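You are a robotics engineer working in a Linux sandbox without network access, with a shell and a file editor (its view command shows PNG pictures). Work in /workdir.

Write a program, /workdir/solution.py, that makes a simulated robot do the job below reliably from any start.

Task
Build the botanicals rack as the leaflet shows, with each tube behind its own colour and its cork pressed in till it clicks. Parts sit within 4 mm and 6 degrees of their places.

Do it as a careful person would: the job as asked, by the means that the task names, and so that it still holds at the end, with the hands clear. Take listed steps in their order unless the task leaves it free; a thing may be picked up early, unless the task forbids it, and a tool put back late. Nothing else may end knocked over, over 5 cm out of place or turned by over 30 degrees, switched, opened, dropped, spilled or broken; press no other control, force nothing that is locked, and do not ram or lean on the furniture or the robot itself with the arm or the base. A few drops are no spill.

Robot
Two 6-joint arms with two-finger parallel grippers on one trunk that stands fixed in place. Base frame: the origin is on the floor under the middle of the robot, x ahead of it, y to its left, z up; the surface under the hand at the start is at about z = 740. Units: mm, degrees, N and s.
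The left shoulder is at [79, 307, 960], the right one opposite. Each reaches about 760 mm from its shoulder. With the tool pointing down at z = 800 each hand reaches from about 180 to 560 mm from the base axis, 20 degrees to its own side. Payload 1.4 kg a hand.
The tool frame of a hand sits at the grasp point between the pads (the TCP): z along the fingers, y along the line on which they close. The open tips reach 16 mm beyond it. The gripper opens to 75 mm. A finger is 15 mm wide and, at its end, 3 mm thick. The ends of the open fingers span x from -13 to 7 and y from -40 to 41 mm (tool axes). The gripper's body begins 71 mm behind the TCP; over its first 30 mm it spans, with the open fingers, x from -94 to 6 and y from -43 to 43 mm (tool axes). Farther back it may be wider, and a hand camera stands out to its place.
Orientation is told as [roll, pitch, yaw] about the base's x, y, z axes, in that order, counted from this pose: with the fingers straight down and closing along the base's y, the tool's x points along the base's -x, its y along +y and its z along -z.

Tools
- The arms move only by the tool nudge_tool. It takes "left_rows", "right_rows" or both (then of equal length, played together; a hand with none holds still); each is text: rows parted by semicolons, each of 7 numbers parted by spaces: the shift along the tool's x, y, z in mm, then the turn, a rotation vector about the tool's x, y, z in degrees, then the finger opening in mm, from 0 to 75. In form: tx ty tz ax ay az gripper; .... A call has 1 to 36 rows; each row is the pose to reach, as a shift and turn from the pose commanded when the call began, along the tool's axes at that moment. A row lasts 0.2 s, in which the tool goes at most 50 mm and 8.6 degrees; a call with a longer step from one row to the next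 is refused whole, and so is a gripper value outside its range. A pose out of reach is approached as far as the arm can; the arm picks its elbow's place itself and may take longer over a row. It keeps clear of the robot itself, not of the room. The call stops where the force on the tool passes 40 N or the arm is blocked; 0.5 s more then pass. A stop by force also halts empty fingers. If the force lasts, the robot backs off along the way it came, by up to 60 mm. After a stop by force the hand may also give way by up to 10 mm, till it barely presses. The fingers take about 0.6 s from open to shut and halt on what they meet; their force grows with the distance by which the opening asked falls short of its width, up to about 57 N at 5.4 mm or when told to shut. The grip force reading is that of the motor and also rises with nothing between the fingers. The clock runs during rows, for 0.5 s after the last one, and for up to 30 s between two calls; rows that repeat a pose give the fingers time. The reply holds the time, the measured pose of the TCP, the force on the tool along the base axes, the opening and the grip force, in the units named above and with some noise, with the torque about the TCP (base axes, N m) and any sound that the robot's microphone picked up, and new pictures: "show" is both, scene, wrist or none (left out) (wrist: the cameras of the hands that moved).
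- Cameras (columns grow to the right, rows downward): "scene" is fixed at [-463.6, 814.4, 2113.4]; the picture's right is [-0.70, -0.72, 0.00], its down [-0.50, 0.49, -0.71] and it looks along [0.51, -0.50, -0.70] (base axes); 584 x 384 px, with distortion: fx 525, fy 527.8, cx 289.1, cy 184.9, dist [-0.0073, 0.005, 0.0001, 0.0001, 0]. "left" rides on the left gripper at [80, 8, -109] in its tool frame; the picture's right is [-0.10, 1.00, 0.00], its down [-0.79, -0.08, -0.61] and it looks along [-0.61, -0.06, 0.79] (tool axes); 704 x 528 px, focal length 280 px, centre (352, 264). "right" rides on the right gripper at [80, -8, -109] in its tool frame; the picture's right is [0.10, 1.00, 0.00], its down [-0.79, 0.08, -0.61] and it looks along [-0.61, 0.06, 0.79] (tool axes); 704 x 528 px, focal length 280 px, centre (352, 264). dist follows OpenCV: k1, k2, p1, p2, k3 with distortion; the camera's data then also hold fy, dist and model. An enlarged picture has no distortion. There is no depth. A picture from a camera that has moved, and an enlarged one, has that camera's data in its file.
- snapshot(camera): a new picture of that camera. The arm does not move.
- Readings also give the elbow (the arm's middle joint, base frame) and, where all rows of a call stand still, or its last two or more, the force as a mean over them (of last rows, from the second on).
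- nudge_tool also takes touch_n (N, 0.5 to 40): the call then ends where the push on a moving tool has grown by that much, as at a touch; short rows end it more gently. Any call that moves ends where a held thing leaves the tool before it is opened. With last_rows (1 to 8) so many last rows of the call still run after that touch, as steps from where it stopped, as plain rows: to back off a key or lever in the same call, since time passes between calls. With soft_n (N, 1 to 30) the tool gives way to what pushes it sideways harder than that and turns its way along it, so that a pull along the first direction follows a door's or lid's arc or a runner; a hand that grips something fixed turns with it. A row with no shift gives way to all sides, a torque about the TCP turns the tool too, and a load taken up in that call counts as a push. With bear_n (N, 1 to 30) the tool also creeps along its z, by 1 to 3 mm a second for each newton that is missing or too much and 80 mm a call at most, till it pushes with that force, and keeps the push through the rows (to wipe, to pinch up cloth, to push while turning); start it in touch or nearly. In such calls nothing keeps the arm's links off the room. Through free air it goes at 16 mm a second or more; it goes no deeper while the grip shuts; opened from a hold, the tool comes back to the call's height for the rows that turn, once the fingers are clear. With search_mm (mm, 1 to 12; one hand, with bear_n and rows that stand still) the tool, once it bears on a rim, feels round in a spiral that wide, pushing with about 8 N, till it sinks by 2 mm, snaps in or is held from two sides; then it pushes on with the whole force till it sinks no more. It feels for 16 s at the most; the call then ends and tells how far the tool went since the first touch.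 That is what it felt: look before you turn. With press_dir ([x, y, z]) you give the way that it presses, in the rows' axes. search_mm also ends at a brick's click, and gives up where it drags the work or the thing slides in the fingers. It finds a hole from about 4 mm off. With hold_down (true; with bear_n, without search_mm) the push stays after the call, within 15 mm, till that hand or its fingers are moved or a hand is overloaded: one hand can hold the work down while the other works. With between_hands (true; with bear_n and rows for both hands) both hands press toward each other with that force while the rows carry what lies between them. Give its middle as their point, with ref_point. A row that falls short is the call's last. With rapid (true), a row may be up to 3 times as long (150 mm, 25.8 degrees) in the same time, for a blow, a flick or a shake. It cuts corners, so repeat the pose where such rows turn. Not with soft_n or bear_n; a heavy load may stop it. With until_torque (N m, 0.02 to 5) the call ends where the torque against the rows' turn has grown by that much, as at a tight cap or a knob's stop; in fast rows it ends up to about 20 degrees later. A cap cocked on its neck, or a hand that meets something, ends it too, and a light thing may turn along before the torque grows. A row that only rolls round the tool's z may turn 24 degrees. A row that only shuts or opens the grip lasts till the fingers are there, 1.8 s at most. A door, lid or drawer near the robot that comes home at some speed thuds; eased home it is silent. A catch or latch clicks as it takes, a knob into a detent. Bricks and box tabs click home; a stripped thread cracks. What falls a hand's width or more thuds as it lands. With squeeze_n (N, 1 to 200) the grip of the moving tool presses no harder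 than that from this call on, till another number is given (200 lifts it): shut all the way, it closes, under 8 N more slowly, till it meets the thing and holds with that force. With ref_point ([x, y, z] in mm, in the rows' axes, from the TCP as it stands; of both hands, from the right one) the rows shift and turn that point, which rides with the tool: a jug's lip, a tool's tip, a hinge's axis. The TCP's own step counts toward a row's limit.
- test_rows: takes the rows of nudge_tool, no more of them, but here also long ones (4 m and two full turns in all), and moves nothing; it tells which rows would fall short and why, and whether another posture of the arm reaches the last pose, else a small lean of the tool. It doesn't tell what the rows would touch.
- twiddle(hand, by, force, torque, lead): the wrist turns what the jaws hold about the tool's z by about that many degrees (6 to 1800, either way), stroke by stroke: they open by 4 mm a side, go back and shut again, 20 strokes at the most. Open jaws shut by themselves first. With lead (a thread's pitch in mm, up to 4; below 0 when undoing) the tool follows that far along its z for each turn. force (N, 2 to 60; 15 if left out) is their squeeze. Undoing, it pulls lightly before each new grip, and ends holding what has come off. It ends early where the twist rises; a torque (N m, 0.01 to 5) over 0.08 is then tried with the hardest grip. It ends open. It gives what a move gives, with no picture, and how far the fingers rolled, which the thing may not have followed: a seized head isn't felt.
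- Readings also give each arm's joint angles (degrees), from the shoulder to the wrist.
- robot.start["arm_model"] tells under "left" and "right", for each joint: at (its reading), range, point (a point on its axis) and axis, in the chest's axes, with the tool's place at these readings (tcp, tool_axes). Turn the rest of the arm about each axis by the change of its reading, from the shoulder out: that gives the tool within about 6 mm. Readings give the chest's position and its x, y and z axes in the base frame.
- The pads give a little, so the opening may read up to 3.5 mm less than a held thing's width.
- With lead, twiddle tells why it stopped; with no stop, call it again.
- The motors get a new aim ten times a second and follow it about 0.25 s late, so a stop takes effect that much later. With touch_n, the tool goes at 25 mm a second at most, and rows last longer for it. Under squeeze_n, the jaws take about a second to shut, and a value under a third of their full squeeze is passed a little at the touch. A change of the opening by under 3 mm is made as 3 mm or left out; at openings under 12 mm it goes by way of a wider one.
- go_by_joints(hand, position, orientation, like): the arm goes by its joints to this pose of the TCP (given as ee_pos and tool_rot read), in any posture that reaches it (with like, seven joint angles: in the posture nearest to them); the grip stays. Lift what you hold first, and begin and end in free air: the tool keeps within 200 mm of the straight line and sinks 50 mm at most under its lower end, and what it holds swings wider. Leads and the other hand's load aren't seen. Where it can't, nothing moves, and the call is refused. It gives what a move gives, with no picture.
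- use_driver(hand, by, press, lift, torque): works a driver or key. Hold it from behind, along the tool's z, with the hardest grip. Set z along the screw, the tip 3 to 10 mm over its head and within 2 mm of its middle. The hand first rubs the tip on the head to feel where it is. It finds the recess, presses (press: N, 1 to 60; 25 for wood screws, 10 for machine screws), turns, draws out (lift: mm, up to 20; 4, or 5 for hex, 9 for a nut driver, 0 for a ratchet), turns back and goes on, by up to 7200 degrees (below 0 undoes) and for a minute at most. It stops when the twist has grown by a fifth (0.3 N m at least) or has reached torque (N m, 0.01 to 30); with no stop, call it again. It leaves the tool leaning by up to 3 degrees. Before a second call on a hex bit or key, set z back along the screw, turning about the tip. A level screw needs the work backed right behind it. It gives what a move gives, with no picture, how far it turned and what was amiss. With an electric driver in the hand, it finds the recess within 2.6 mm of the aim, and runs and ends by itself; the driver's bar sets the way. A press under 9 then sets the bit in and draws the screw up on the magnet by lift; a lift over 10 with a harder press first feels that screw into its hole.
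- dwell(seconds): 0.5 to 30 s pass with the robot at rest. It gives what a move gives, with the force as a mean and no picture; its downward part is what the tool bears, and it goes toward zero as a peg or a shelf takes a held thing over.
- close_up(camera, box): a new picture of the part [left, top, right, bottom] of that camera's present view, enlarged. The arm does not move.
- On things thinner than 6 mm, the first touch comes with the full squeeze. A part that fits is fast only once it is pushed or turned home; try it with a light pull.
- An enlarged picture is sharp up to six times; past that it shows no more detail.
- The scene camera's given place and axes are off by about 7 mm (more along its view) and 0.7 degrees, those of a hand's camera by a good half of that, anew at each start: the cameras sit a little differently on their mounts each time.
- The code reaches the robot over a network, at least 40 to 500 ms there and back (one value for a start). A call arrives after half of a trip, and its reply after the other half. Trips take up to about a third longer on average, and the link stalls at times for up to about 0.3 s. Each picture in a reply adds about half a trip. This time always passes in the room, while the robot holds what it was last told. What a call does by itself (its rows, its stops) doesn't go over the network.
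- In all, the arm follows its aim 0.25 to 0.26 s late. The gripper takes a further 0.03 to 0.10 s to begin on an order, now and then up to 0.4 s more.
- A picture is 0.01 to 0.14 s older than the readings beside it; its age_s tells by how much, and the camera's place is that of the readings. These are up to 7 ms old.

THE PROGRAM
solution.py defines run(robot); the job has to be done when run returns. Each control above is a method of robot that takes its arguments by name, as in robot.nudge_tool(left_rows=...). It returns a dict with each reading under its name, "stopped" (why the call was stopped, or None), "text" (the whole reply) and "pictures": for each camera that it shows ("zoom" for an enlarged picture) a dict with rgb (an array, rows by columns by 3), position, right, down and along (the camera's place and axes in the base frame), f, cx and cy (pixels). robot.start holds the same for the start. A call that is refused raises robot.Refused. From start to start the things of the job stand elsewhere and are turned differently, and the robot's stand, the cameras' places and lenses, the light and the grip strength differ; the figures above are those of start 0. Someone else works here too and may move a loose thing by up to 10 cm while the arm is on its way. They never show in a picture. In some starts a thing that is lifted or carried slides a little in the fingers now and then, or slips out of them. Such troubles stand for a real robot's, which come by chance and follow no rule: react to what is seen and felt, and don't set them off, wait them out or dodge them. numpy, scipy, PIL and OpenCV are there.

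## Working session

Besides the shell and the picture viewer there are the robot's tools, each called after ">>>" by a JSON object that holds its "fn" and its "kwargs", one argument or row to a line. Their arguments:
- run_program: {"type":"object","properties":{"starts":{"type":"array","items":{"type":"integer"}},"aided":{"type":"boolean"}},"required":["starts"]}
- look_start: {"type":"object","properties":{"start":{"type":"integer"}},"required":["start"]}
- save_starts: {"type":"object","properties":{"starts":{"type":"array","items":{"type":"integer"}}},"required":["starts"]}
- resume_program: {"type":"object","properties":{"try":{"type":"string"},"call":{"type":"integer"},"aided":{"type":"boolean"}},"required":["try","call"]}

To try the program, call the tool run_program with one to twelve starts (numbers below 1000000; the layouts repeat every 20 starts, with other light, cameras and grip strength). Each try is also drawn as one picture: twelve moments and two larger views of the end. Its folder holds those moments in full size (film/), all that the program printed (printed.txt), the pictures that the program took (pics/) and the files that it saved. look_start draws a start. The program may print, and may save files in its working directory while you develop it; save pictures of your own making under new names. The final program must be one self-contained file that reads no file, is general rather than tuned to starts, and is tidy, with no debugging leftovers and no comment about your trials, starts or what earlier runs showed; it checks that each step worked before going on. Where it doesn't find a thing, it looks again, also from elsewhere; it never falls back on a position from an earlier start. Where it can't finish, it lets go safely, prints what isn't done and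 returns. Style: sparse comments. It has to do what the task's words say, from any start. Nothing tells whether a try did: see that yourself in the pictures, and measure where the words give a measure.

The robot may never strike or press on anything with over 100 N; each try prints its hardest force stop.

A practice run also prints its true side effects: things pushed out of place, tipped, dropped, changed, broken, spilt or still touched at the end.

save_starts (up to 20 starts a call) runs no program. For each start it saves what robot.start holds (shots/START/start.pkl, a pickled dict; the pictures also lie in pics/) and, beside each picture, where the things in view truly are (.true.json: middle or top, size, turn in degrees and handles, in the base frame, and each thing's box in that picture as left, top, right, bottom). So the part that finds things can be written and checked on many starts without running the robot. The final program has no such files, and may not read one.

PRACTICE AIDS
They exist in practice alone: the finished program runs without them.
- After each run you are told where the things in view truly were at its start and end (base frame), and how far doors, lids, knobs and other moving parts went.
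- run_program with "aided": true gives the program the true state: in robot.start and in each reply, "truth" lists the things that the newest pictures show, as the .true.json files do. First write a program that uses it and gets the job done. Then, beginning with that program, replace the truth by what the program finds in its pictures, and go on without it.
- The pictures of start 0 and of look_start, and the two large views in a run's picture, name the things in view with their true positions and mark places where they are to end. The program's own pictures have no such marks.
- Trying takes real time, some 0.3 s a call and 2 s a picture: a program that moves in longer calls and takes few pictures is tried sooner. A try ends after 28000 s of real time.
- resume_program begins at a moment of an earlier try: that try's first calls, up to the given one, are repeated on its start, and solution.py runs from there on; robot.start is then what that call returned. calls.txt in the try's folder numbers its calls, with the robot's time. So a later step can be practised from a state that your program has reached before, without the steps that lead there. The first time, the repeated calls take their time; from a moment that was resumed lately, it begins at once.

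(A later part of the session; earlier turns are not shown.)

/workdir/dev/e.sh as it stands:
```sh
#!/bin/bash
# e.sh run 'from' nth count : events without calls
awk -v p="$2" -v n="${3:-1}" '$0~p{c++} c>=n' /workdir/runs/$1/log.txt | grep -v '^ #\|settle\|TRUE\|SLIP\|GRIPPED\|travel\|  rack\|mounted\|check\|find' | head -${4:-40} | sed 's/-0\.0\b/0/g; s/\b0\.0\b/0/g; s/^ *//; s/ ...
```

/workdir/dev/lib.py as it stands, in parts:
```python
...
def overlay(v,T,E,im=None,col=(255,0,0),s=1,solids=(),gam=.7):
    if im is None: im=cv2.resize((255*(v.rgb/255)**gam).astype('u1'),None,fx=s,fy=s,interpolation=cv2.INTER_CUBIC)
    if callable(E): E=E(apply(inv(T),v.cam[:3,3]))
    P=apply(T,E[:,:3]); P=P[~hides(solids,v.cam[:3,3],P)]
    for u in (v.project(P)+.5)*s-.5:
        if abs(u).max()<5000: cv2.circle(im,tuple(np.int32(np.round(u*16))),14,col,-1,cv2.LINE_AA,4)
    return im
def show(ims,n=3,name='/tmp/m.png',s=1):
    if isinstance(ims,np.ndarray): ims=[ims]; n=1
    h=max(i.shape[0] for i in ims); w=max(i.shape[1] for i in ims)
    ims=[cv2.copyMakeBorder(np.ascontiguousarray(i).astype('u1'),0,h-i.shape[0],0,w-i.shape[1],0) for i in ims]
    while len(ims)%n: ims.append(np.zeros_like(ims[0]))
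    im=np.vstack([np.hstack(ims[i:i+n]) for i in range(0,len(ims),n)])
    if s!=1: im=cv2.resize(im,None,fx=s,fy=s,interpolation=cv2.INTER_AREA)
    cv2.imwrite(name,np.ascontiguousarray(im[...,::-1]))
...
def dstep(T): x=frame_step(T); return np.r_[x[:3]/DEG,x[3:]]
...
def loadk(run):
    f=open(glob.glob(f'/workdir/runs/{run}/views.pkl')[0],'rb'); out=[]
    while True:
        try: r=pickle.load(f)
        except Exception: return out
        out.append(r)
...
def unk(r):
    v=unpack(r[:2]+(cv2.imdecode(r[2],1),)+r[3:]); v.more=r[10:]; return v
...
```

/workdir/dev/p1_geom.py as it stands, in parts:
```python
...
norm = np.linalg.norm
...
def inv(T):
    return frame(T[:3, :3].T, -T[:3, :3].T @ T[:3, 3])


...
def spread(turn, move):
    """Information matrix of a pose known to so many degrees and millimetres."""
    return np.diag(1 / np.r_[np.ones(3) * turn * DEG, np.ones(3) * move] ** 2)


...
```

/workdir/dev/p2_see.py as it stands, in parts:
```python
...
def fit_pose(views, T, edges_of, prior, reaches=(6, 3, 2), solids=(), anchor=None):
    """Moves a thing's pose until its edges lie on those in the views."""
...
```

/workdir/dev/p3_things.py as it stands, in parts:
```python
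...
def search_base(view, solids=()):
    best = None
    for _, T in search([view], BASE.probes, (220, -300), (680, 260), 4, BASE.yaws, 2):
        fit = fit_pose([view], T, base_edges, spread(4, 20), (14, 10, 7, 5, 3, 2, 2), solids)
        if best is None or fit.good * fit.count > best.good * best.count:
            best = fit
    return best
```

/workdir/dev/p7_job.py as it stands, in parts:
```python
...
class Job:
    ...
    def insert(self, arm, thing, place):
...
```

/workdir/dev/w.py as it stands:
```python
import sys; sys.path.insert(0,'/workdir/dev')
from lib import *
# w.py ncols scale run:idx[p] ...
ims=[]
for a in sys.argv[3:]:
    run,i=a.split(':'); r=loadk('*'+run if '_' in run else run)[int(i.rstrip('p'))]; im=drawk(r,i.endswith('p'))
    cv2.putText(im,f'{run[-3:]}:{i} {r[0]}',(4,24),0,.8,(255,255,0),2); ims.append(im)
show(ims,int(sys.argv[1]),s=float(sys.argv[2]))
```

View /tmp/m.png

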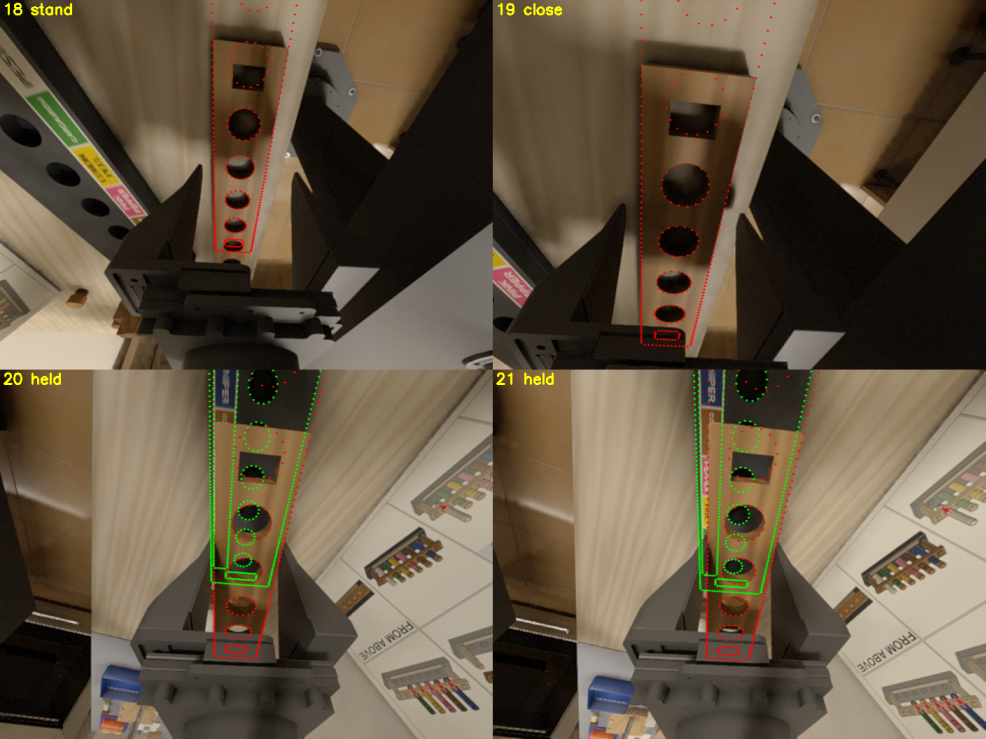

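```bash
cd /workdir; for s in 102 103 104 105 106 107 108 109 110 111 112 113; do echo "== $s: $(grep 'TROUBLE' runs/025_start$s/log.txt | sed 's/TROUBLE //; s/the //g' | cut -c1-42 | tr '\n' ';')"; grep 'TRUE' runs/025_start$s/log.txt | grep -i 'base\|block\|leaflet' | sed 's/ *TRUE //' | cut -c1-50 | awk '{k=$1$2; c[k]++; if(c[k]>1) print "      ", $0}' | head -5; done; grep -h TRUE runs/025_start113/log.txt | head -22 | cut -c8-80
```

```text
== 102: rack is not where it was;cork is not in its place;cork does not go in;no cork was found;cork does not go in;
== 103: cork is not down in its place;fingers missed cork;cork is not between fingers;cork is not down in its place;
== 104: rail is not down in its place;rail is not where it was;rail is not where it was;rail is not where it was;
== 105: blue is not between fingers;blue is not between fingers;blue is not between fingers;blue is not between fingers;
== 106: blue is not between fingers;blue is not between fingers;blue is not between fingers;blue is not between fingers;
== 107: cork is not in its place;cork does not go in;cork does not go in;cork does not go in;
== 108: blue is not where it was;blue is not where it was;cork does not go in;cork does not go in;
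== 109: green does not go in;green does not go in;brown is not in its place;no brown was found;
== 110: side does not go in;side does not go in;hand does not get to side;hand does not get to side;
== 111: side does not go in;side does not go in;blue has slipped;no blue was found;no blue was found;no blue was found;
== 112: yellow is not where it was;
== 113: 
       filling block [487.0 -315.0 758.0] -99.00 [740.0, 
 slate rack base [499.0 6.0 752.0] 89.00 [740.0, 764.0]
 rack side [346.0 202.0 786.0] -106.00 [740.0, 832.0]
 rack side [333.0 274.0 786.0] -78.00 [740.0, 832.0]
 holed rail [347.0 -22.0 746.0] -82.00 [740.0, 752.0]
 juniper tube [520.0 -320.0 807.0] -100.00 [745.0, 870.0]
 coriander tube [471.0 -255.0 807.0] -100.00 [745.0, 870.0]
 pink pepper tube [511.0 -374.0 807.0] -100.00 [745.0, 870.0]
 cardamom tube [461.0 -310.0 807.0] -100.00 [745.0, 870.0]
 pestle [530.0 -266.0 813.0] -100.00 [745.0, 882.0]
 cork [575.0 249.0 753.0] -128.00 [740.0, 766.0]
 cork [381.0 332.0 753.0] -95.00 [740.0, 766.0]
 cork [589.0 328.0 753.0] -53.00 [740.0, 766.0]
 cork [472.0 261.0 753.0] -63.00 [740.0, 766.0]
 cork [484.0 360.0 753.0] -96.00 [740.0, 766.0]
 filling block [491.0 -315.0 758.0] -100.00 [740.0, 776.0]
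 curing dish [372.0 -735.0 758.0] -90.00 [740.0, 776.0]
 leaflet [736.0 108.0 873.0] -91.00 [740.0, 1005.0]
 lemon peel tube [452.0 -364.0 807.0] -100.00 [745.0, 870.0]
 rack side [345.0 202.0 823.0] -106.00 [776.0, 869.0]
 rack side [493.0 146.0 844.0] -91.00 [796.0, 893.0]
 rack side [495.0 145.0 830.0] -91.00 [781.0, 878.0]
 rack side [499.0 145.0 820.0] -91.00 [772.0, 869.0]
```

```bash
cd /workdir; grep -h -A1 'SEATED' runs/025_start{102,103,107,109}/log.txt | grep -v '^--' | paste - - | awk '{print}' | sed 's/-0\.0/0/g' | awk '($3+0<0.55)' | cut -c1-110; python3 dev/w.py 3 0.55 025_start109:24 025_start109:24p 025_start109:25 025_start105:26 025_start106:26 025_start108:26
```

```text
SEATED brown 0.46 0.44 0.48 154 [0.3 -0.3 0 -0.1 0.1 -0.2]	  @52 seated
SEATED cork 0.33 0.19 90 [0.4 -0.6 0.0 -1.2 -0.3 0]	  @73 seated
SEATED cork 0.38 0.51 100 [-1.0 -1.7 0.0 -0.5 0.1 11.1]	  @68 seated
SEATED cork 0.33 0.59 104 [0.2 -1.2 0.0 -0.3 0.4 10.7]	  @78 seated
SEATED cork 0.36 0.16 90 [-1.1 -0.6 0 -1.2 0.3 -0.1]	  @61 seated
SEATED pink 0.51 0.34 0.47 156 [1.0 0.4 0.0 -0.3 0.2 0.3]	  @51 seated
SEATED brown 0.38 0.42 0.39 154 [-0.1 0.2 0.0 0.1 0.0 0.1]	  @58 seated
```

View /tmp/m.png

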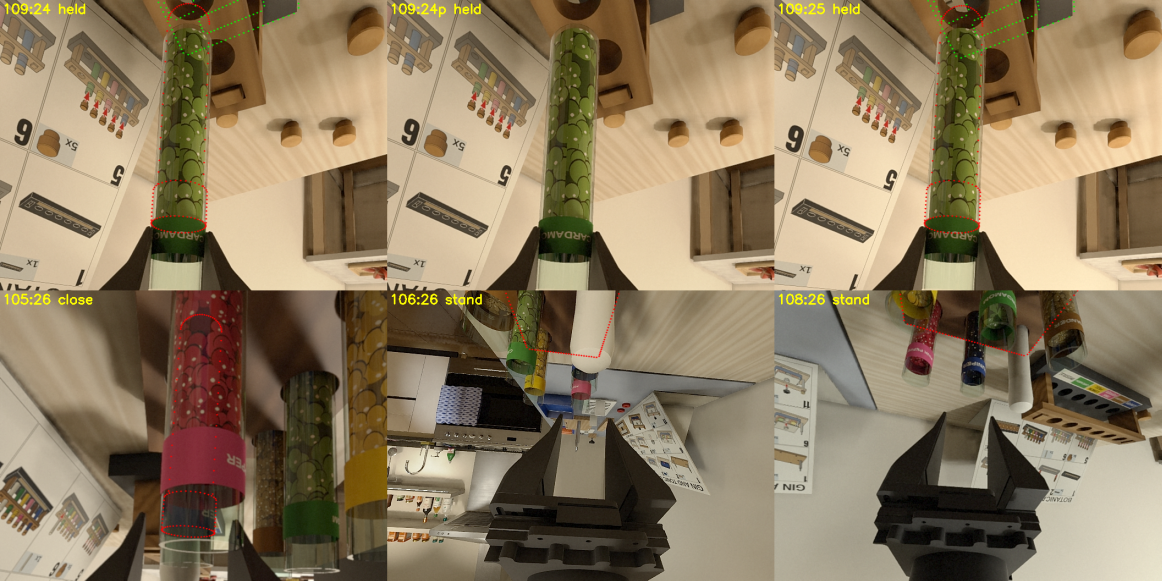

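```bash
cd /workdir; dev/e.sh 025_start110 'PLAN side' 1 46 70 | cut -c1-2600; echo; grep -h 'PLAN' runs/025_start1*/log.txt | awk '{k=($2=="side"||$2=="rail"||$2=="cork"||$2=="white")?$2:"tube"; c[k]=c[k]" "$4} END{for(k in c) print k, c[k]}'
```

```text
PLAN side right 40 20.31|@0 stand|stand side 0.89 90 [-0.2 0.2 1.4 0.2 -1.8 -1.7]|@1 close|close side 0.74 204 [0.3 -0.2 -1.0 0.1 0.5 0.1]|grasp miss [-0.1 0.2 0.6] 13.10|held 0.84 63 1 [-0.7 -0.1 -0.1 -0.1 -2.1 1.7]|@2 held|at 36 [-1.7 0.2 -0.2 -4.3 -3.5 47.4]|held 0.90 126 2 [-0.9 -0.2 -0.1 0 -2.7 1.8]|@3 held|at 20 [-0.2 0.4 -0.1 -1.4 -0.9 34.7]|held 0.94 189 3 [-0.9 -0.2 -0.1 0 -2.6 1.8]|@4 held|at 9 [0.2 0.3 0 -1.0 0.5 22.5]|c [-1.0 0.5 22.5] [1.5 -0.5 -0.9] 0.23 [0.2 0.3 0]|c [0.1 0 19.1] [1.3 -0.4 -0.4] -0.07 [0.1 0.2 -0.1]|c [0.1 -0.8 15.6] [2.7 0.4 0] 0.01 [-0.1 0.2 -0.1]|c [0.3 -0.1 12.9] [2.1 0.3 -0.3] 0.25 [0 0.1 -0.2]|c [-0.3 0.4 9.8] [1.9 -0.1 -0.2] -0.14 [0.1 0.2 -0.1]|c [0 0.7 8.5] [2.0 -0.6 -1.9] 1.24 [0.2 0.2 -0.2]|c [-0.6 2.5 7.8] [2.2 -2.3 -4.2] 2.29 [0.7 0.3 -0.1]|c [-0.5 4.4 7.4] [2.2 -4.8 -6.9] 3.10 [1.2 0.3 -0.1]|@5 blocked|F [0 -4.0] 1.50 [-0.3 3.6 6.8]|F [0 -4.0] 1.89 [-0.7 3.3 6.4]|F [0 -4.0] 2.35 [-1.3 2.9 6.4]|F [0 -4.0] 2.77 [-1.3 2.7 6.4]|F [0 -4.0] 3.27 [-1.5 2.0 5.9]|F [0 -4.0] 3.53 [-1.3 1.9 5.9]|F [0 0] 4.06 [1.0 1.1 5.9]|F [0 0] 3.70 [-4.6 0.9 6.4]|F [0 0] 2.35 [2.3 1.8 6.5]|F [0 0] 0.70 [-1.1 1.9 6.8]|F [0 0] 0.70 [-1.0 1.8 6.8]|F [0 0] 1.20 [-0.4 1.9 6.7]|F [1.6 0] 1.71 [0.4 1.8 6.5]|F [1.6 0] 1.97 [0.5 1.6 6.4]|F [1.6 0] 2.45 [0.8 1.4 6.3]|F [1.6 0] 2.89 [0.5 1.2 6.1]|F [1.6 0] 3.50 [1.4 1.0 5.7]|F [1.6 0] 3.71 [0.8 0.9 5.6]|F [-1.6 0] 4.23 [-4.1 1.7 6.9]|F [-1.6 0] 2.65 [2.1 1.2 6.5]|F [-1.6 0] 0.70 [-1.4 1.5 6.8]|F [-1.6 0] 0.70 [-1.1 1.4 6.8]|

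side  20 10 10 0 10 10 10 10 30 20 10 0 10 10 50 10 40 10 10 40 10 10 10 10 10 10
white  20 25 55
rail  20 0 0 30 30 30 20 20 0 20 30 20 20 30
cork  25 20 20 20 10 10 10 10 10 20 25 25 30 40 40 30 25 25 20 20 15 20 40 35 30 25 20
tube  40 35 25 20 15 15 15 15 15 15 45 45 45 45 45 45 45 45 20 20 15 15 10 35 35 35 30 25 20 20 45 40 35 30 25 20 35 30 25 20 20 40 35 25 20 25 20 40 35 30 25 20
```

```bash
cd /workdir; grep -n 'PLAN cork' runs/025_start108/log.txt | tr '\n' ' '; dev/e.sh 025_start108 'PLAN cork right 40' 1 44 70 | cut -c1-2400;  python3 dev/w.py 3 0.55 025_start108:67 025_start108:68 025_start108:69  025_start108:77 025_start108:78 025_start108:79
```

```text
1289:PLAN cork right 30 17.17 1704:PLAN cork right 40 15.34 2068:PLAN cork left 40 15.54 2198:PLAN cork left 30 17.24 2317:PLAN cork left 25 17.47 PLAN cork right 40 15.34|@74 stand|stand cork 0.92 59 [-0.1 0 -1.0 1.4 3.7 -2.6]|@75 close|close cork 0.67 122 [-0.1 0.1 0 0.2 -0.3 0.5]|grasp miss [-0.5 0.4 0.7] 25.90|held 0.67 39 1 [0.3 0.1 0 -0.1 -0.6 -0.4]|@76 held|at 36 [0 -0.1 0.1 -2.2 -0.9 48.6]|held 0.56 77 2 [-1.5 -0.1 0 -0.1 -0.1 -0.3]|@77 held|at 20 [-2.0 0 -0.1 0.2 0.9 30.6]|held 0.67 117 3 [-2.0 0 0 -0.3 -1.0 0]|@78 held|at 9 [-1.0 0.2 -0.1 0 -1.6 19.6]|c [0 -1.6 17.6] [0.4 0.9 1.6] -0.38 [-1.0 0.2 -0.1]|c [0.3 -0.2 18.0] [-0.3 0.8 -1.8] 1.24 [-0.7 0.2 -0.2]|c [0.5 1.8 16.6] [-0.4 -0.9 -3.3] 1.44 [-0.4 0.1 -0.1]|c [0.5 0.5 13.6] [-0.2 -0.9 -3.4] 1.50 [-0.4 0.1 -0.2]|c [0.5 0.2 11.2] [-0.2 -0.9 -4.0] 1.80 [-0.3 0.1 -0.2]|c [0.5 1.5 10.8] [-0.6 -2.1 -6.6] 2.62 [0.2 0.1 -0.1]|@79 blocked|F [0 0] 1.50 [-0.2 -0.2 10.0]|F [-0.8 -0.8] 1.09 [-1.0 -0.9 10.4]|F [1.2 -1.1] 1.01 [2.4 -0.9 10.3]|F [1.2 -1.1] 0.70 [-1.3 -0.8 10.5]|F [1.2 -1.1] 0.70 [2.9 -0.9 10.5]|F [1.2 -1.1] 0.70 [-1.2 -1.5 10.5]|F [1.2 -1.1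] 0.70 [2.9 -0.8 10.7]|F [1.2 -1.1] 0.70 [-0.7 -2.0 10.5]|F [1.8 0.9] 0.70 [1.7 -0.9 10.5]|F [1.8 0.9] 0.70 [2.0 -0.9 10.5]|F [1.8 0.9] 1.32 [2.2 -0.3 10.8]|F [1.8 0.9] 1.62 [1.2 0.8 10.9]|F [1.8 0.9] 1.54 [4.9 0 10.9]|F [1.8 0.9] 0.70 [1.1 -0.8 10.2]|F [0.1 2.3] 0.70 [1.9 0.7 10.5]|F [0.1 2.3] 0.71 [0.9 0.5 10.6]|F [0.1 2.3] 0.99 [0.6 1.3 10.5]|F [0.1 2.3] 1.17 [-0.5 2.0 10.9]|F [0.1 2.3] 1.20 [3.2 1.9 10.7]|F [0.1 2.3] 0.70 [0.7 1.6 10.5]|F [-2.0 1.7] 0.70 [0.6 1.7 10.4]|F [-2.0 1.7] 1.24 [-2.3 2.1 10.7]|
```

View /tmp/m.png

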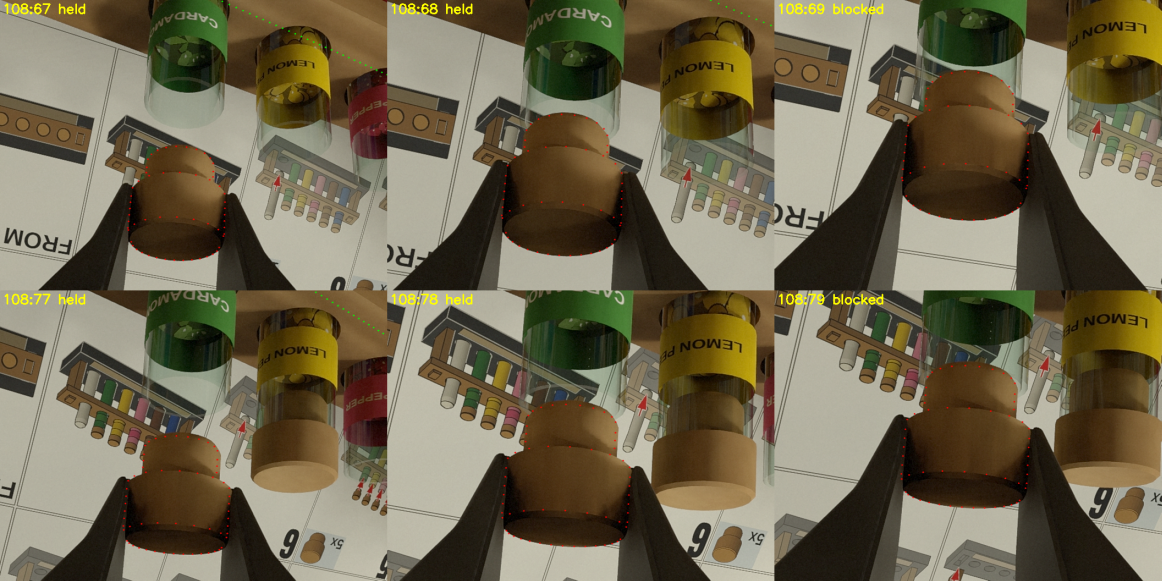

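```bash
cd /workdir; n=$(grep -n 'blue has slipped' runs/025_start111/log.txt | cut -d: -f1); sed -n "$((n-9)),$((n))p" runs/025_start111/log.txt | cut -c1-150; for s in 102 103 104 105 106 107 108 109 110 111 112 113; do echo -n "$s: "; grep -h 'stand rail\|stand block' runs/025_start$s/log.txt | awk '{printf "%s%s/%s ", substr($2,1,1),$3,$4}'; echo; done
```

```text
 #324 close_up 
  @34 close
  close blue 0.84 106 [-0.2 -0.0 0.0 0.2 0.2 1.0]
 #325 r 6 [3.2 0.0 3.9 0.0 -0.0 -0.2 41.0]  -> [429.4 -357.1 857.8] F [-0.7 -0.7 0.2] w 40.60  
   settle [-0.4 0.3 -0.4] 0.14
 #326 r 3 [0.0 0.0 0.0 0.0 0.0 0.0 0.0]  -> [429.4 -357.5 857.4] F [0.8 -0.6 0.7] w 24.00  
grasp miss [-0.4 -0.2 0.3] 24.00
   GRIPPED blue [1.1 3.1 -35.5] z 843.56 w 0.00
 #327 r 8 [-21.9 -0.7 -33.4 0.0 0.0 0.0 0.0]  -> [427.2 -357.5 891.7] F [1.0 -0.1 -1.3] w 0.00 stopped in row 7 (right hand): the held thing left the 
TROUBLE the blue has slipped
102: r1.00/233 b1.00/49 b1.00/85 b0.99/71 b0.99/76 b0.99/86 
103: r1.00/206 b1.00/109 b0.98/61 b0.98/53 b1.00/133 b1.00/77 
104: r0.68/242 r0.48/252 r0.45/248 r0.45/240 
105: r0.97/233 b0.84/31 b0.89/28 b0.62/29 b0.97/29 
106: r1.00/235 b0.88/8 b0.89/9 b0.89/9 b0.89/9 
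107: r0.80/235 b0.97/58 b1.00/68 b1.00/54 b0.99/86 b0.99/147 
108: r0.98/235 b1.00/16 b0.94/17 b1.00/16 b1.00/110 b1.00/42 b0.97/78 b1.00/136 b0.99/78 
109: r0.98/231 b1.00/28 b0.94/48 b0.94/48 b0.98/57 b0.97/68 
110: 
111: r0.93/235 b1.00/13 b0.94/107 b0.94/52 b1.00/120 b1.00/135 
112: r0.76/233 b0.94/16 b0.83/35 b0.75/77 b0.88/129 b0.94/121 b0.93/112 b0.93/44 
113: r0.97/235 b1.00/45 b0.98/64 b1.00/41 b0.99/77 b0.98/66 b1.00/3 
```

```bash
cd /workdir; tail -8 runs/025_start102/log.txt | cut -c1-190; echo; n=$(grep -n 'rack is not where' runs/025_start102/log.txt | cut -d: -f1); sed -n "$((n-8)),$((n))p" runs/025_start102/log.txt | grep -v '^ #' | cut -c1-100; echo;  n=$(grep -n 'hand does not get' runs/025_start110/log.txt | head -1| cut -d: -f1); sed -n "$((n-7)),$((n))p" runs/025_start110/log.txt | cut -c1-150; grep -B3 'not where it was' runs/025_start1{08,12}/log.txt | grep 'stand .* 0\.' | cut -c1-100
```

```text
 #920 l 6 [-0.1 -0.0 -0.1 0.0 0.0 0.0 0.0]  -> [448.6 -31.2 926.2] F [-1.4 0.8 1.5] w 25.60  
TROUBLE the cork does not go in
travel left [432.0 -16.0 936.0] [365.0 45.0 903.0] [365.0 45.0 803.0]
   TRUE cork [453.0 -19.0 912.0] -146.00 [898.0, 925.0]
 #921 l 6 [-11.4 -0.8 -19.4 0.1 -0.6 0.0 0.0]  -> [445.5 -28.1 936.0] F [-1.4 1.4 0.5] w 25.60  
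   TRUE cork [455.0 -21.0 914.0] -146.00 [900.0, 927.0]
 #922 l 6 [-5.7 0.4 -3.9 -0.1 -1.2 -0.1 0.0]  -> [447.6 -29.3 938.7] F [1.1 -0.5 -0.9] w 25.60  
 #923 l 6 [-0.9 0.3 -2.5 -0.0 -0.1 -0.1 0.0]  -> [447.5 -29.1 939.8] F [0.0 0.1 -0.4] w 25.60  

OPEN side [0.2 0.0] [-1.6 -0.0 0.4]
  rack 0.34 469 [-0.2 0.3 0.0 1.5 0.2 -0.9]
  @6 rack
TROUBLE the rack is not where it was

   settle [-5.2 1.0 -3.9] 1.29
 #199 r 6 [0.9 -1.4 1.0 0.3 0.2 -0.0 36.0]  -> [425.4 -320.5 817.1] F [-1.1 -0.3 6.3] w 36.10  
   settle [-5.1 0.8 -3.9] 1.25
 #200 r 6 [0.7 -1.4 1.0 0.3 0.2 -0.2 36.0]  -> [424.5 -321.0 816.9] F [-0.3 0.2 6.4] w 36.10  
   settle [-4.2 1.3 -3.7] 1.07
 #201 r 6 [0.8 -1.0 0.8 0.2 0.2 -0.1 36.0]  -> [423.8 -321.3 816.7] F [-1.2 0.5 6.1] w 36.10  
   settle [-3.5 1.1 -3.6] 0.86
TROUBLE the hand does not get to the side
runs/025_start108/log.txt-  stand block 1.00 16 [0.0 0.0 0.1 -0.7 0.9 0.1]
runs/025_start108/log.txt-  stand blue 0.47 87 [0.0 0.1 0.1 0.4 0.2 -1.7]
runs/025_start108/log.txt-  stand block 0.94 17 [0.0 0.0 0.4 1.0 -0.1 0.0]
runs/025_start108/log.txt-  stand blue 0.48 87 [-0.0 0.0 0.0 0.4 0.6 -1.1]
runs/025_start112/log.txt-  stand block 0.88 129 [0.1 -0.0 -0.1 -1.8 -0.1 -0.6]
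runs/025_start112/log.txt-  stand yellow 0.48 95 [-0.0 -0.1 0.0 0.0 1.4 1.9]
```

```bash
cd /workdir; grep -h '  rack ' runs/025_start1*/log.txt | awk '$3>100{print int($2*10)}' | sort | uniq -c | tr '\n' ' '; for s in 102 103 107 112; do echo -n "$s:"; grep -h '  rack ' runs/025_start$s/log.txt | head -16 | awk '{printf " %s", $2}'; echo; done; python3 dev/w.py 2 0.8 025_start102:6 025_start102:5
```

```text
     30 10       1 3       2 4      14 5      38 6      91 7     259 8     225 9 102: 0.97 0.96 0.98 0.98 1.00 1.00 0.34 0.96 0.97 0.98 0.98 0.98 0.98 0.92 0.96 0.00
103: 0.94 0.94 0.96 0.96 0.94 0.93 0.95 0.96 0.97 0.97 0.98 0.98 0.99 0.95 0.97 0.52
107: 0.82 0.90 0.83 0.92 0.82 0.90 0.91 0.82 0.86 0.83 0.87 0.83 0.88 0.87 1.00 0.55
112: 1.00 1.00 1.00 1.00 1.00 1.00 0.95 0.78 0.81 0.80 0.82 0.81 0.83 0.80 0.99 0.00
```

View /tmp/m.png

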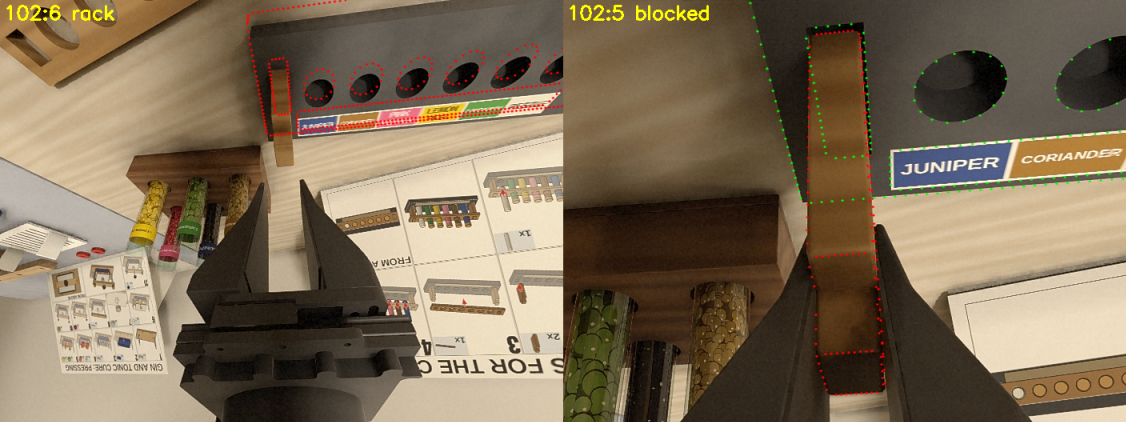

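```bash
cd /workdir; n=$(grep -n 'rack is not where' runs/025_start102/log.txt | cut -d: -f1); sed -n "$((n-26)),$((n))p" runs/025_start102/log.txt | grep -v 'creep\|feel' | cut -c1-130; python3 - <<'E'
import sys; sys.path.insert(0,'/workdir/dev')
from lib import *
K=loadk('025_start102')
for i in (4,5,6): print(K[i][5], K[i][8][:3,3], K[i][6][:3,3])
E
```

```text
 #62 l 5 [0.6 0.2 3.0 0.0 0.0 0.0 0.0]  -> [414.5 -115.4 832.1] F [-0.9 0.4 0.4] w 13.10  
 #63 l 5 [1.1 0.1 2.8 0.0 0.0 0.0 0.0]  -> [414.5 -115.5 831.8] F [-0.9 0.6 1.3] w 13.10  
 #64 l 5 [1.2 0.1 2.8 0.0 0.0 0.0 0.0]  -> [414.6 -115.5 831.5] F [-1.6 0.5 3.6] w 13.10  
   TRUE rack side [432.0 -103.0 796.0] -109.00 [750.0, 843.0]
   SLIP side [-3.8 19.9 -0.2] z 796.05 w 13.10
 #65 l 7 [-9.3 0.7 -1.9 -0.1 6.0 -0.1 0.0]  -> [421.7 -117.4 829.3] F [-0.8 0.9 -0.6] w 13.10  
 #66 l 5 [0.3 0.3 3.1 0.0 0.0 0.0 0.0]  -> [422.0 -117.3 829.0] F [-2.3 0.5 0.7] w 13.10  
 #67 l 5 [0.4 0.3 3.1 0.0 0.0 0.0 0.0]  -> [422.1 -117.7 828.9] F [-2.0 1.0 1.2] w 13.10  
 #68 l 5 [0.3 0.5 3.1 0.0 0.0 0.0 0.0]  -> [422.6 -117.6 828.6] F [-1.6 2.1 1.8] w 13.10  
 #69 l 6 [11.0 3.6 3.3 -1.2 2.0 0.3 0.0]  -> [421.9 -117.6 828.0] F [-1.7 0.3 1.8] w 13.10  
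 #70 l 7 [-12.7 -5.1 -11.7 1.4 -2.4 -0.4 0.0]  -> [421.7 -117.5 829.2] F [-2.1 1.2 -0.1] w 13.10  
 #71 l 6 [-0.3 -0.0 -1.2 0.1 -0.2 0.0 0.0]  -> [421.6 -117.5 829.5] F [-1.3 2.4 -0.4] w 13.10  
 #72 l 3 [0.0 0.0 0.0 0.0 0.0 0.0 22.0]  -> [421.6 -117.6 829.5] F [-1.1 1.5 -0.2] w 22.20  
OPEN side [0.2 0.0] [-1.6 -0.0 0.4]
 #73 l 12 [-28.8 -4.1 -66.9 0.0 0.0 0.0 22.0]  -> [422.8 -116.3 902.1] F [0.3 0.1 0.0] w 22.20  
 #74 snapshot 
 #75 close_up 
  rack 0.34 469 [-0.2 0.3 0.0 1.5 0.2 -0.9]
  @6 rack
TROUBLE the rack is not where it was
[ 51.03  50.03  63.48  39.64 102.3   29.58] [290.51 -53.92 907.92] [ 415.09 -114.69  854.29]
[ 50.74  51.44  64.27  36.78 102.36  29.34] [295.26 -55.26 892.81] [ 420.02 -116.87  840.63]
[49.51 59.16 34.45 63.84 99.01 28.71] [304.76 -57.64 966.6 ] [ 423.17 -115.84  901.76]
```

```bash
cd /workdir; grep -h '  rack \|  base \|learn\|PLAN' runs/025_start102/log.txt | head -42 | sed 's/-0\.0/0/g; s/^ *//' | cut -c1-60 | tr '\n' '|'; echo; echo; grep -h -B1 '^SEATED' runs/025_start1*/log.txt | grep rack | tr -d '[]' | awk '$2>0.6{d=sqrt($7^2+$8^2+$9^2); print int(d)}' | sort -n | uniq -c | tr '\n' ' '
```

```text
learn left True 1.00 413|learn left True 1.00 496|learn left True 1.00 526|learn left True 1.00 510|learn left True 1.00 417|learn left True 0.99 331|learn right True 1.00 292|learn right True 0.96 469|learn right True 0.95 500|learn right True 0.94 405|learn right True 0.94 471|learn right True 1.00 466|base 0.99 2032 [0.0 0.1 0 -0.1 0.1 0.4]|PLAN side left 20 18.15|rack 0.97 349 [-0.2 -0.2 0.1 -0.6 0.6 0.1]|rack 0.96 513 [0 0.0 0 0 0.0 0.1]|rack 0.98 346 [0.1 0 0.1 -0.1 -0.1 -0.2]|rack 0.98 502 [0 0.0 0 -0.1 0.1 0.1]|rack 1.00 352 [0.1 0 0.1 1.2 -0.2 0.0]|rack 1.00 495 [-0.1 0.0 0 -0.1 0.1 0.1]|rack 0.34 469 [-0.2 0.3 0.0 1.5 0.2 -0.9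]|base 0.82 1944 [0.2 0 -0.1 -0.2 -0.7 -0.2]|PLAN side left 10 21.20|rack 0.96 427 [-0.1 0.1 -0.2 -0.2 0.6 0.4]|rack 0.97 597 [0 0 0.0 0.0 0.0 0.1]|rack 0.98 419 [0.0 0.0 0 0.5 0 -0.4]|rack 0.98 575 [0 0 0.0 0.0 0.0 0.1]|rack 0.98 405 [0.0 0.0 0 0.1 0 0.1]|rack 0.98 554 [0 0 0.0 0.0 0.0 0.0]|rack 0.92 570 [-0.1 0 0.0 -0.2 -1.1 0.4]|PLAN rail left 20 20.29|rack 0.96 227 [-0.2 0.1 0.1 -0.4 0.5 0.9]|rack 0.00 0 [0.0 0.0 0.0 0.0 0.0 0.0]|rack 0.69 42 [0.0 0.0 0.1 0 -1.0 0.2]|rack 0.97 40 [0 0.0 0.1 0 0.5 -0.1]|rack 0.87 440 [0.8 -0.1 -0.2 -1.7 0.5 -0.9]|PLAN green right 40 18.52|rack 0.80 101 [-0.4 0 0.1 2.1 0.6 0.3]|rack 0.76 46 [0 0 -0.2 1.5 0.3 -0.3]|rack 0.98 86 [-0.1 -0.1 0 -0.9 -1.4 0.1]|rack 0.92 243 [-0.1 0.0 0.0 -0.2 -0.1 0.3]|rack 0.93 98 [0.0 -0.1 0 0.1 -0.4 -0.3]|

     46 0      41 1       5 2       1 5       1 6 
```

```bash
cd /workdir; cat > /tmp/t70.py <<'E'
import sys; sys.path.insert(0,'/workdir/dev')
from lib import *
K=loadk('025_start102')
v=unk(K[6]); T0=unk(K[5]).more[2]
fit=search_base(v); print(fit.good,fit.count,dstep(inv(T0)@fit.T))
tool=v.cam@inv(v.mount); true_tool=T0@inv(fit.T)@tool
print('tool err',dstep(inv(tool)@true_tool))
for i in (7,):
    w=unk(K[i]); print(K[i][0],K[i][2].shape, w.f); f=fit_pose([w],T0,base_edges,spread(4,20),(14,10,7,5,3,2,2)); print(f.good,f.count,dstep(inv(T0)@f.T))
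im=overlay(v,T0,base_edges); overlay(v,fit.T,base_edges,im,(0,255,0)); show(im)
E
python3 /tmp/t70.py; ls runs/025_start102 runs/025_start102/pics | head -30 | tr '\n' ' '
```

```text
0.8897243107769424 399 [-0.26 -0.12  0.1   1.78 -7.86  0.33]
tool err [ 0.15  0.26  0.05  6.95 -1.49 -2.6 ]
stand (552369,) 279.7
0.8546511627906976 344 [ 0.28  0.09 -0.32 -0.22 -1.14  1.28]
runs/025_start102: calls.txt ck0.pkl ck101.pkl ck147.pkl ck184.pkl ck241.pkl ck27.pkl ck298.pkl ck355.pkl ck414.pkl ck472.pkl ck521.pkl ck576.pkl ck602.pkl ck722.pkl ck738.pkl ck75.pkl ck772.pkl ck798.pkl film film.png log.txt pics printed.txt solution.py views.pkl  runs/025_start102/pics: 000_left.json 
```

```bash
cd /workdir; cat > /tmp/t71.py <<'E'
import sys; sys.path.insert(0,'/workdir/dev')
from lib import *
rows=[]
for s in range(102,114):
    K=loadk(f'025_start{s}'); L=open(f'/workdir/runs/025_start{s}/log.txt').read().split('\n')
    for i,l in enumerate(L):
        if l.startswith('SEATED') and 'rack' in L[i-1]:
            w=L[i-1].replace('[',' ').replace(']',' ').split(); k=int(L[i+1].split()[0][1:])
            x=np.array(w[3:],float)
            if float(w[1])>.55: rows.append((K[k][5][2],s,l.split()[1],w[1],w[2],x,K[k][5][3]))
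rows.sort(key=lambda r:r[0])
for n,r in enumerate(rows):
    if n<9 or norm(r[5][3:])>2.5: print('%.0f'%r[0],*r[1:5],r[5],'%.0f'%r[6])
E
python3 /tmp/t71.py
```

```text
40 106 side 0.94 497 [ 0.   0.   0.1  0.4  0.5 -0.2] 62
41 103 side 0.95 548 [ 0.1 -0.  -0.  -0.5  1.1 -0.7] 80
42 109 side 0.96 543 [-0.2 -0.   0.  -0.7 -0.6  0.1] 71
47 113 cork 0.70 47 [ 0.3  0.1  0.3 -3.6 -3.1 -2.1] 45
47 113 rail 0.87 712 [-0.4 -0.   0.2 -0.2  0.2 -0.2] 62
51 113 green 0.84 380 [ 0.1  0.2 -0.1  0.9  1.7  0.5] 44
52 108 side 0.98 580 [ 0.  -0.  -0.   0.6 -1.   0.3] 69
52 113 cork 0.71 355 [ 0.1 -0.   0.   0.1  0.2 -0.1] 65
52 113 side 0.95 584 [-0.1 -0.1  0.1  0.   0.7  0.1] 71
75 109 brown 0.76 271 [-0.9 -0.5  0.3  5.8 -1.2 -2.8] 42
```

```bash
cd /workdir; cat /tmp/t64.py; cp -r dev /tmp/dev_bak_025
```

```text
import sys; sys.path.insert(0,'/workdir/dev')
from lib import *
kind=sys.argv[1]; ims=[]
for run in sys.argv[2:]:
    K=loadk(run); last=None; grp=[]
    for i,r in enumerate(K):
        if r[0]!='held' or r[10]!=kind or len(r)<14: continue
        v=unk(r); hold=v.more[3]
        if last is None or abs(hold-last).max()>1e-6: grp=[]; print()
        last=hold; grp.append(v); k=KINDS[kind]
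        f=fit_held([v],k,hold); g=fit_held(grp[-3:],k,hold)
        pinch=tool_pose((0,0,GRIPS[k].tip+4),GRIPS[k].heading)
        d=lambda f:dstep(inv(pinch)@hold@f.T@pinch)[[0,1,3,5]].round(1)
        print(run[:3],i,'%.2f'%f.good,d(f),'%.2f'%g.good,d(g),end=' | ')
        if len(grp)==1: ims.append(cv2.putText(overlay(v,v.cam@inv(v.mount)@f.T,k.edges),str(i),(5,25),0,1,(255,255,0),2))
if ims: show(ims[:15],5,s=.45)
```

```bash
cd /workdir; python3 - <<'E'
import glob,re
import numpy as np
L=("blue", "brown", "pink", "yellow", "green", "white"); d={l:[] for l in L}
for f in glob.glob('/workdir/runs/02[345]*/log.txt'):
    for l in open(f):
        m=re.match(r'  tube \d (\w+) \[(.*)\]',l)
        if m: d[m[1]].append(float(m[2].split()[L.index(m[1])]))
for k in d: print(k,sorted(d[k]))
E
grep -h 'colour' runs/025*/log.txt | tr -d '[]' | awk '{m=-2; for(i=2;i<=7;i++) if($i>m) m=$i; if(m<0.6) print}' | head
```

```text
blue [-0.2, 0.2, 0.2, 0.2, 0.3, 0.3, 0.3, 0.3, 0.4, 0.5, 0.5, 0.5, 0.5, 0.6, 0.7, 0.8]
brown [0.4, 0.4, 0.4, 0.4, 0.4, 0.4, 0.5, 0.5, 0.6, 0.6, 0.6, 0.6, 0.6, 0.6, 0.7, 0.7]
pink [1.0, 1.0, 1.0, 1.0, 1.0, 1.0, 1.0, 1.0, 1.0, 1.0, 1.0, 1.0, 1.0, 1.0, 1.0, 1.0]
yellow [0.2, 0.7, 0.8, 0.9, 0.9, 0.9, 0.9, 0.9, 0.9, 0.9, 0.9, 0.9, 0.9, 1.0, 1.0, 1.0]
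green [0.5, 0.6, 0.7, 0.8, 0.8, 0.8, 0.9, 0.9, 0.9, 0.9, 0.9, 0.9, 0.9, 0.9, 1.0, 1.0]
white [-0.3, -0.0, 0.1, 0.2, 0.3, 0.3, 0.4, 0.4, 0.4, 0.5, 0.5, 0.5, 0.5, 0.5, 0.5, 0.8]
  colour -1.0 -1.0 -1.0 -1.0 0.4 -0.6
  colour -1.0 0.3 -1.0 -1.0 -1.0 -0.6
  colour -1.0 0.2 -1.0 -1.0 -1.0 -1.0
  colour 0.3 -1.0 -1.0 -1.0 -1.0 -1.0
  colour 0.4 -1.0 -1.0 -1.0 -1.0 -1.0
  colour 0.4 -1.0 -1.0 -1.0 -1.0 -1.0
  colour 0.3 -1.0 -1.0 -1.0 -1.0 -1.0
  colour 0.0 0.0 0.0 0.0 0.0 0.0
  colour 0.0 0.0 0.0 0.0 0.0 0.0
  colour 0.0 0.0 0.0 0.0 0.0 0.0
```

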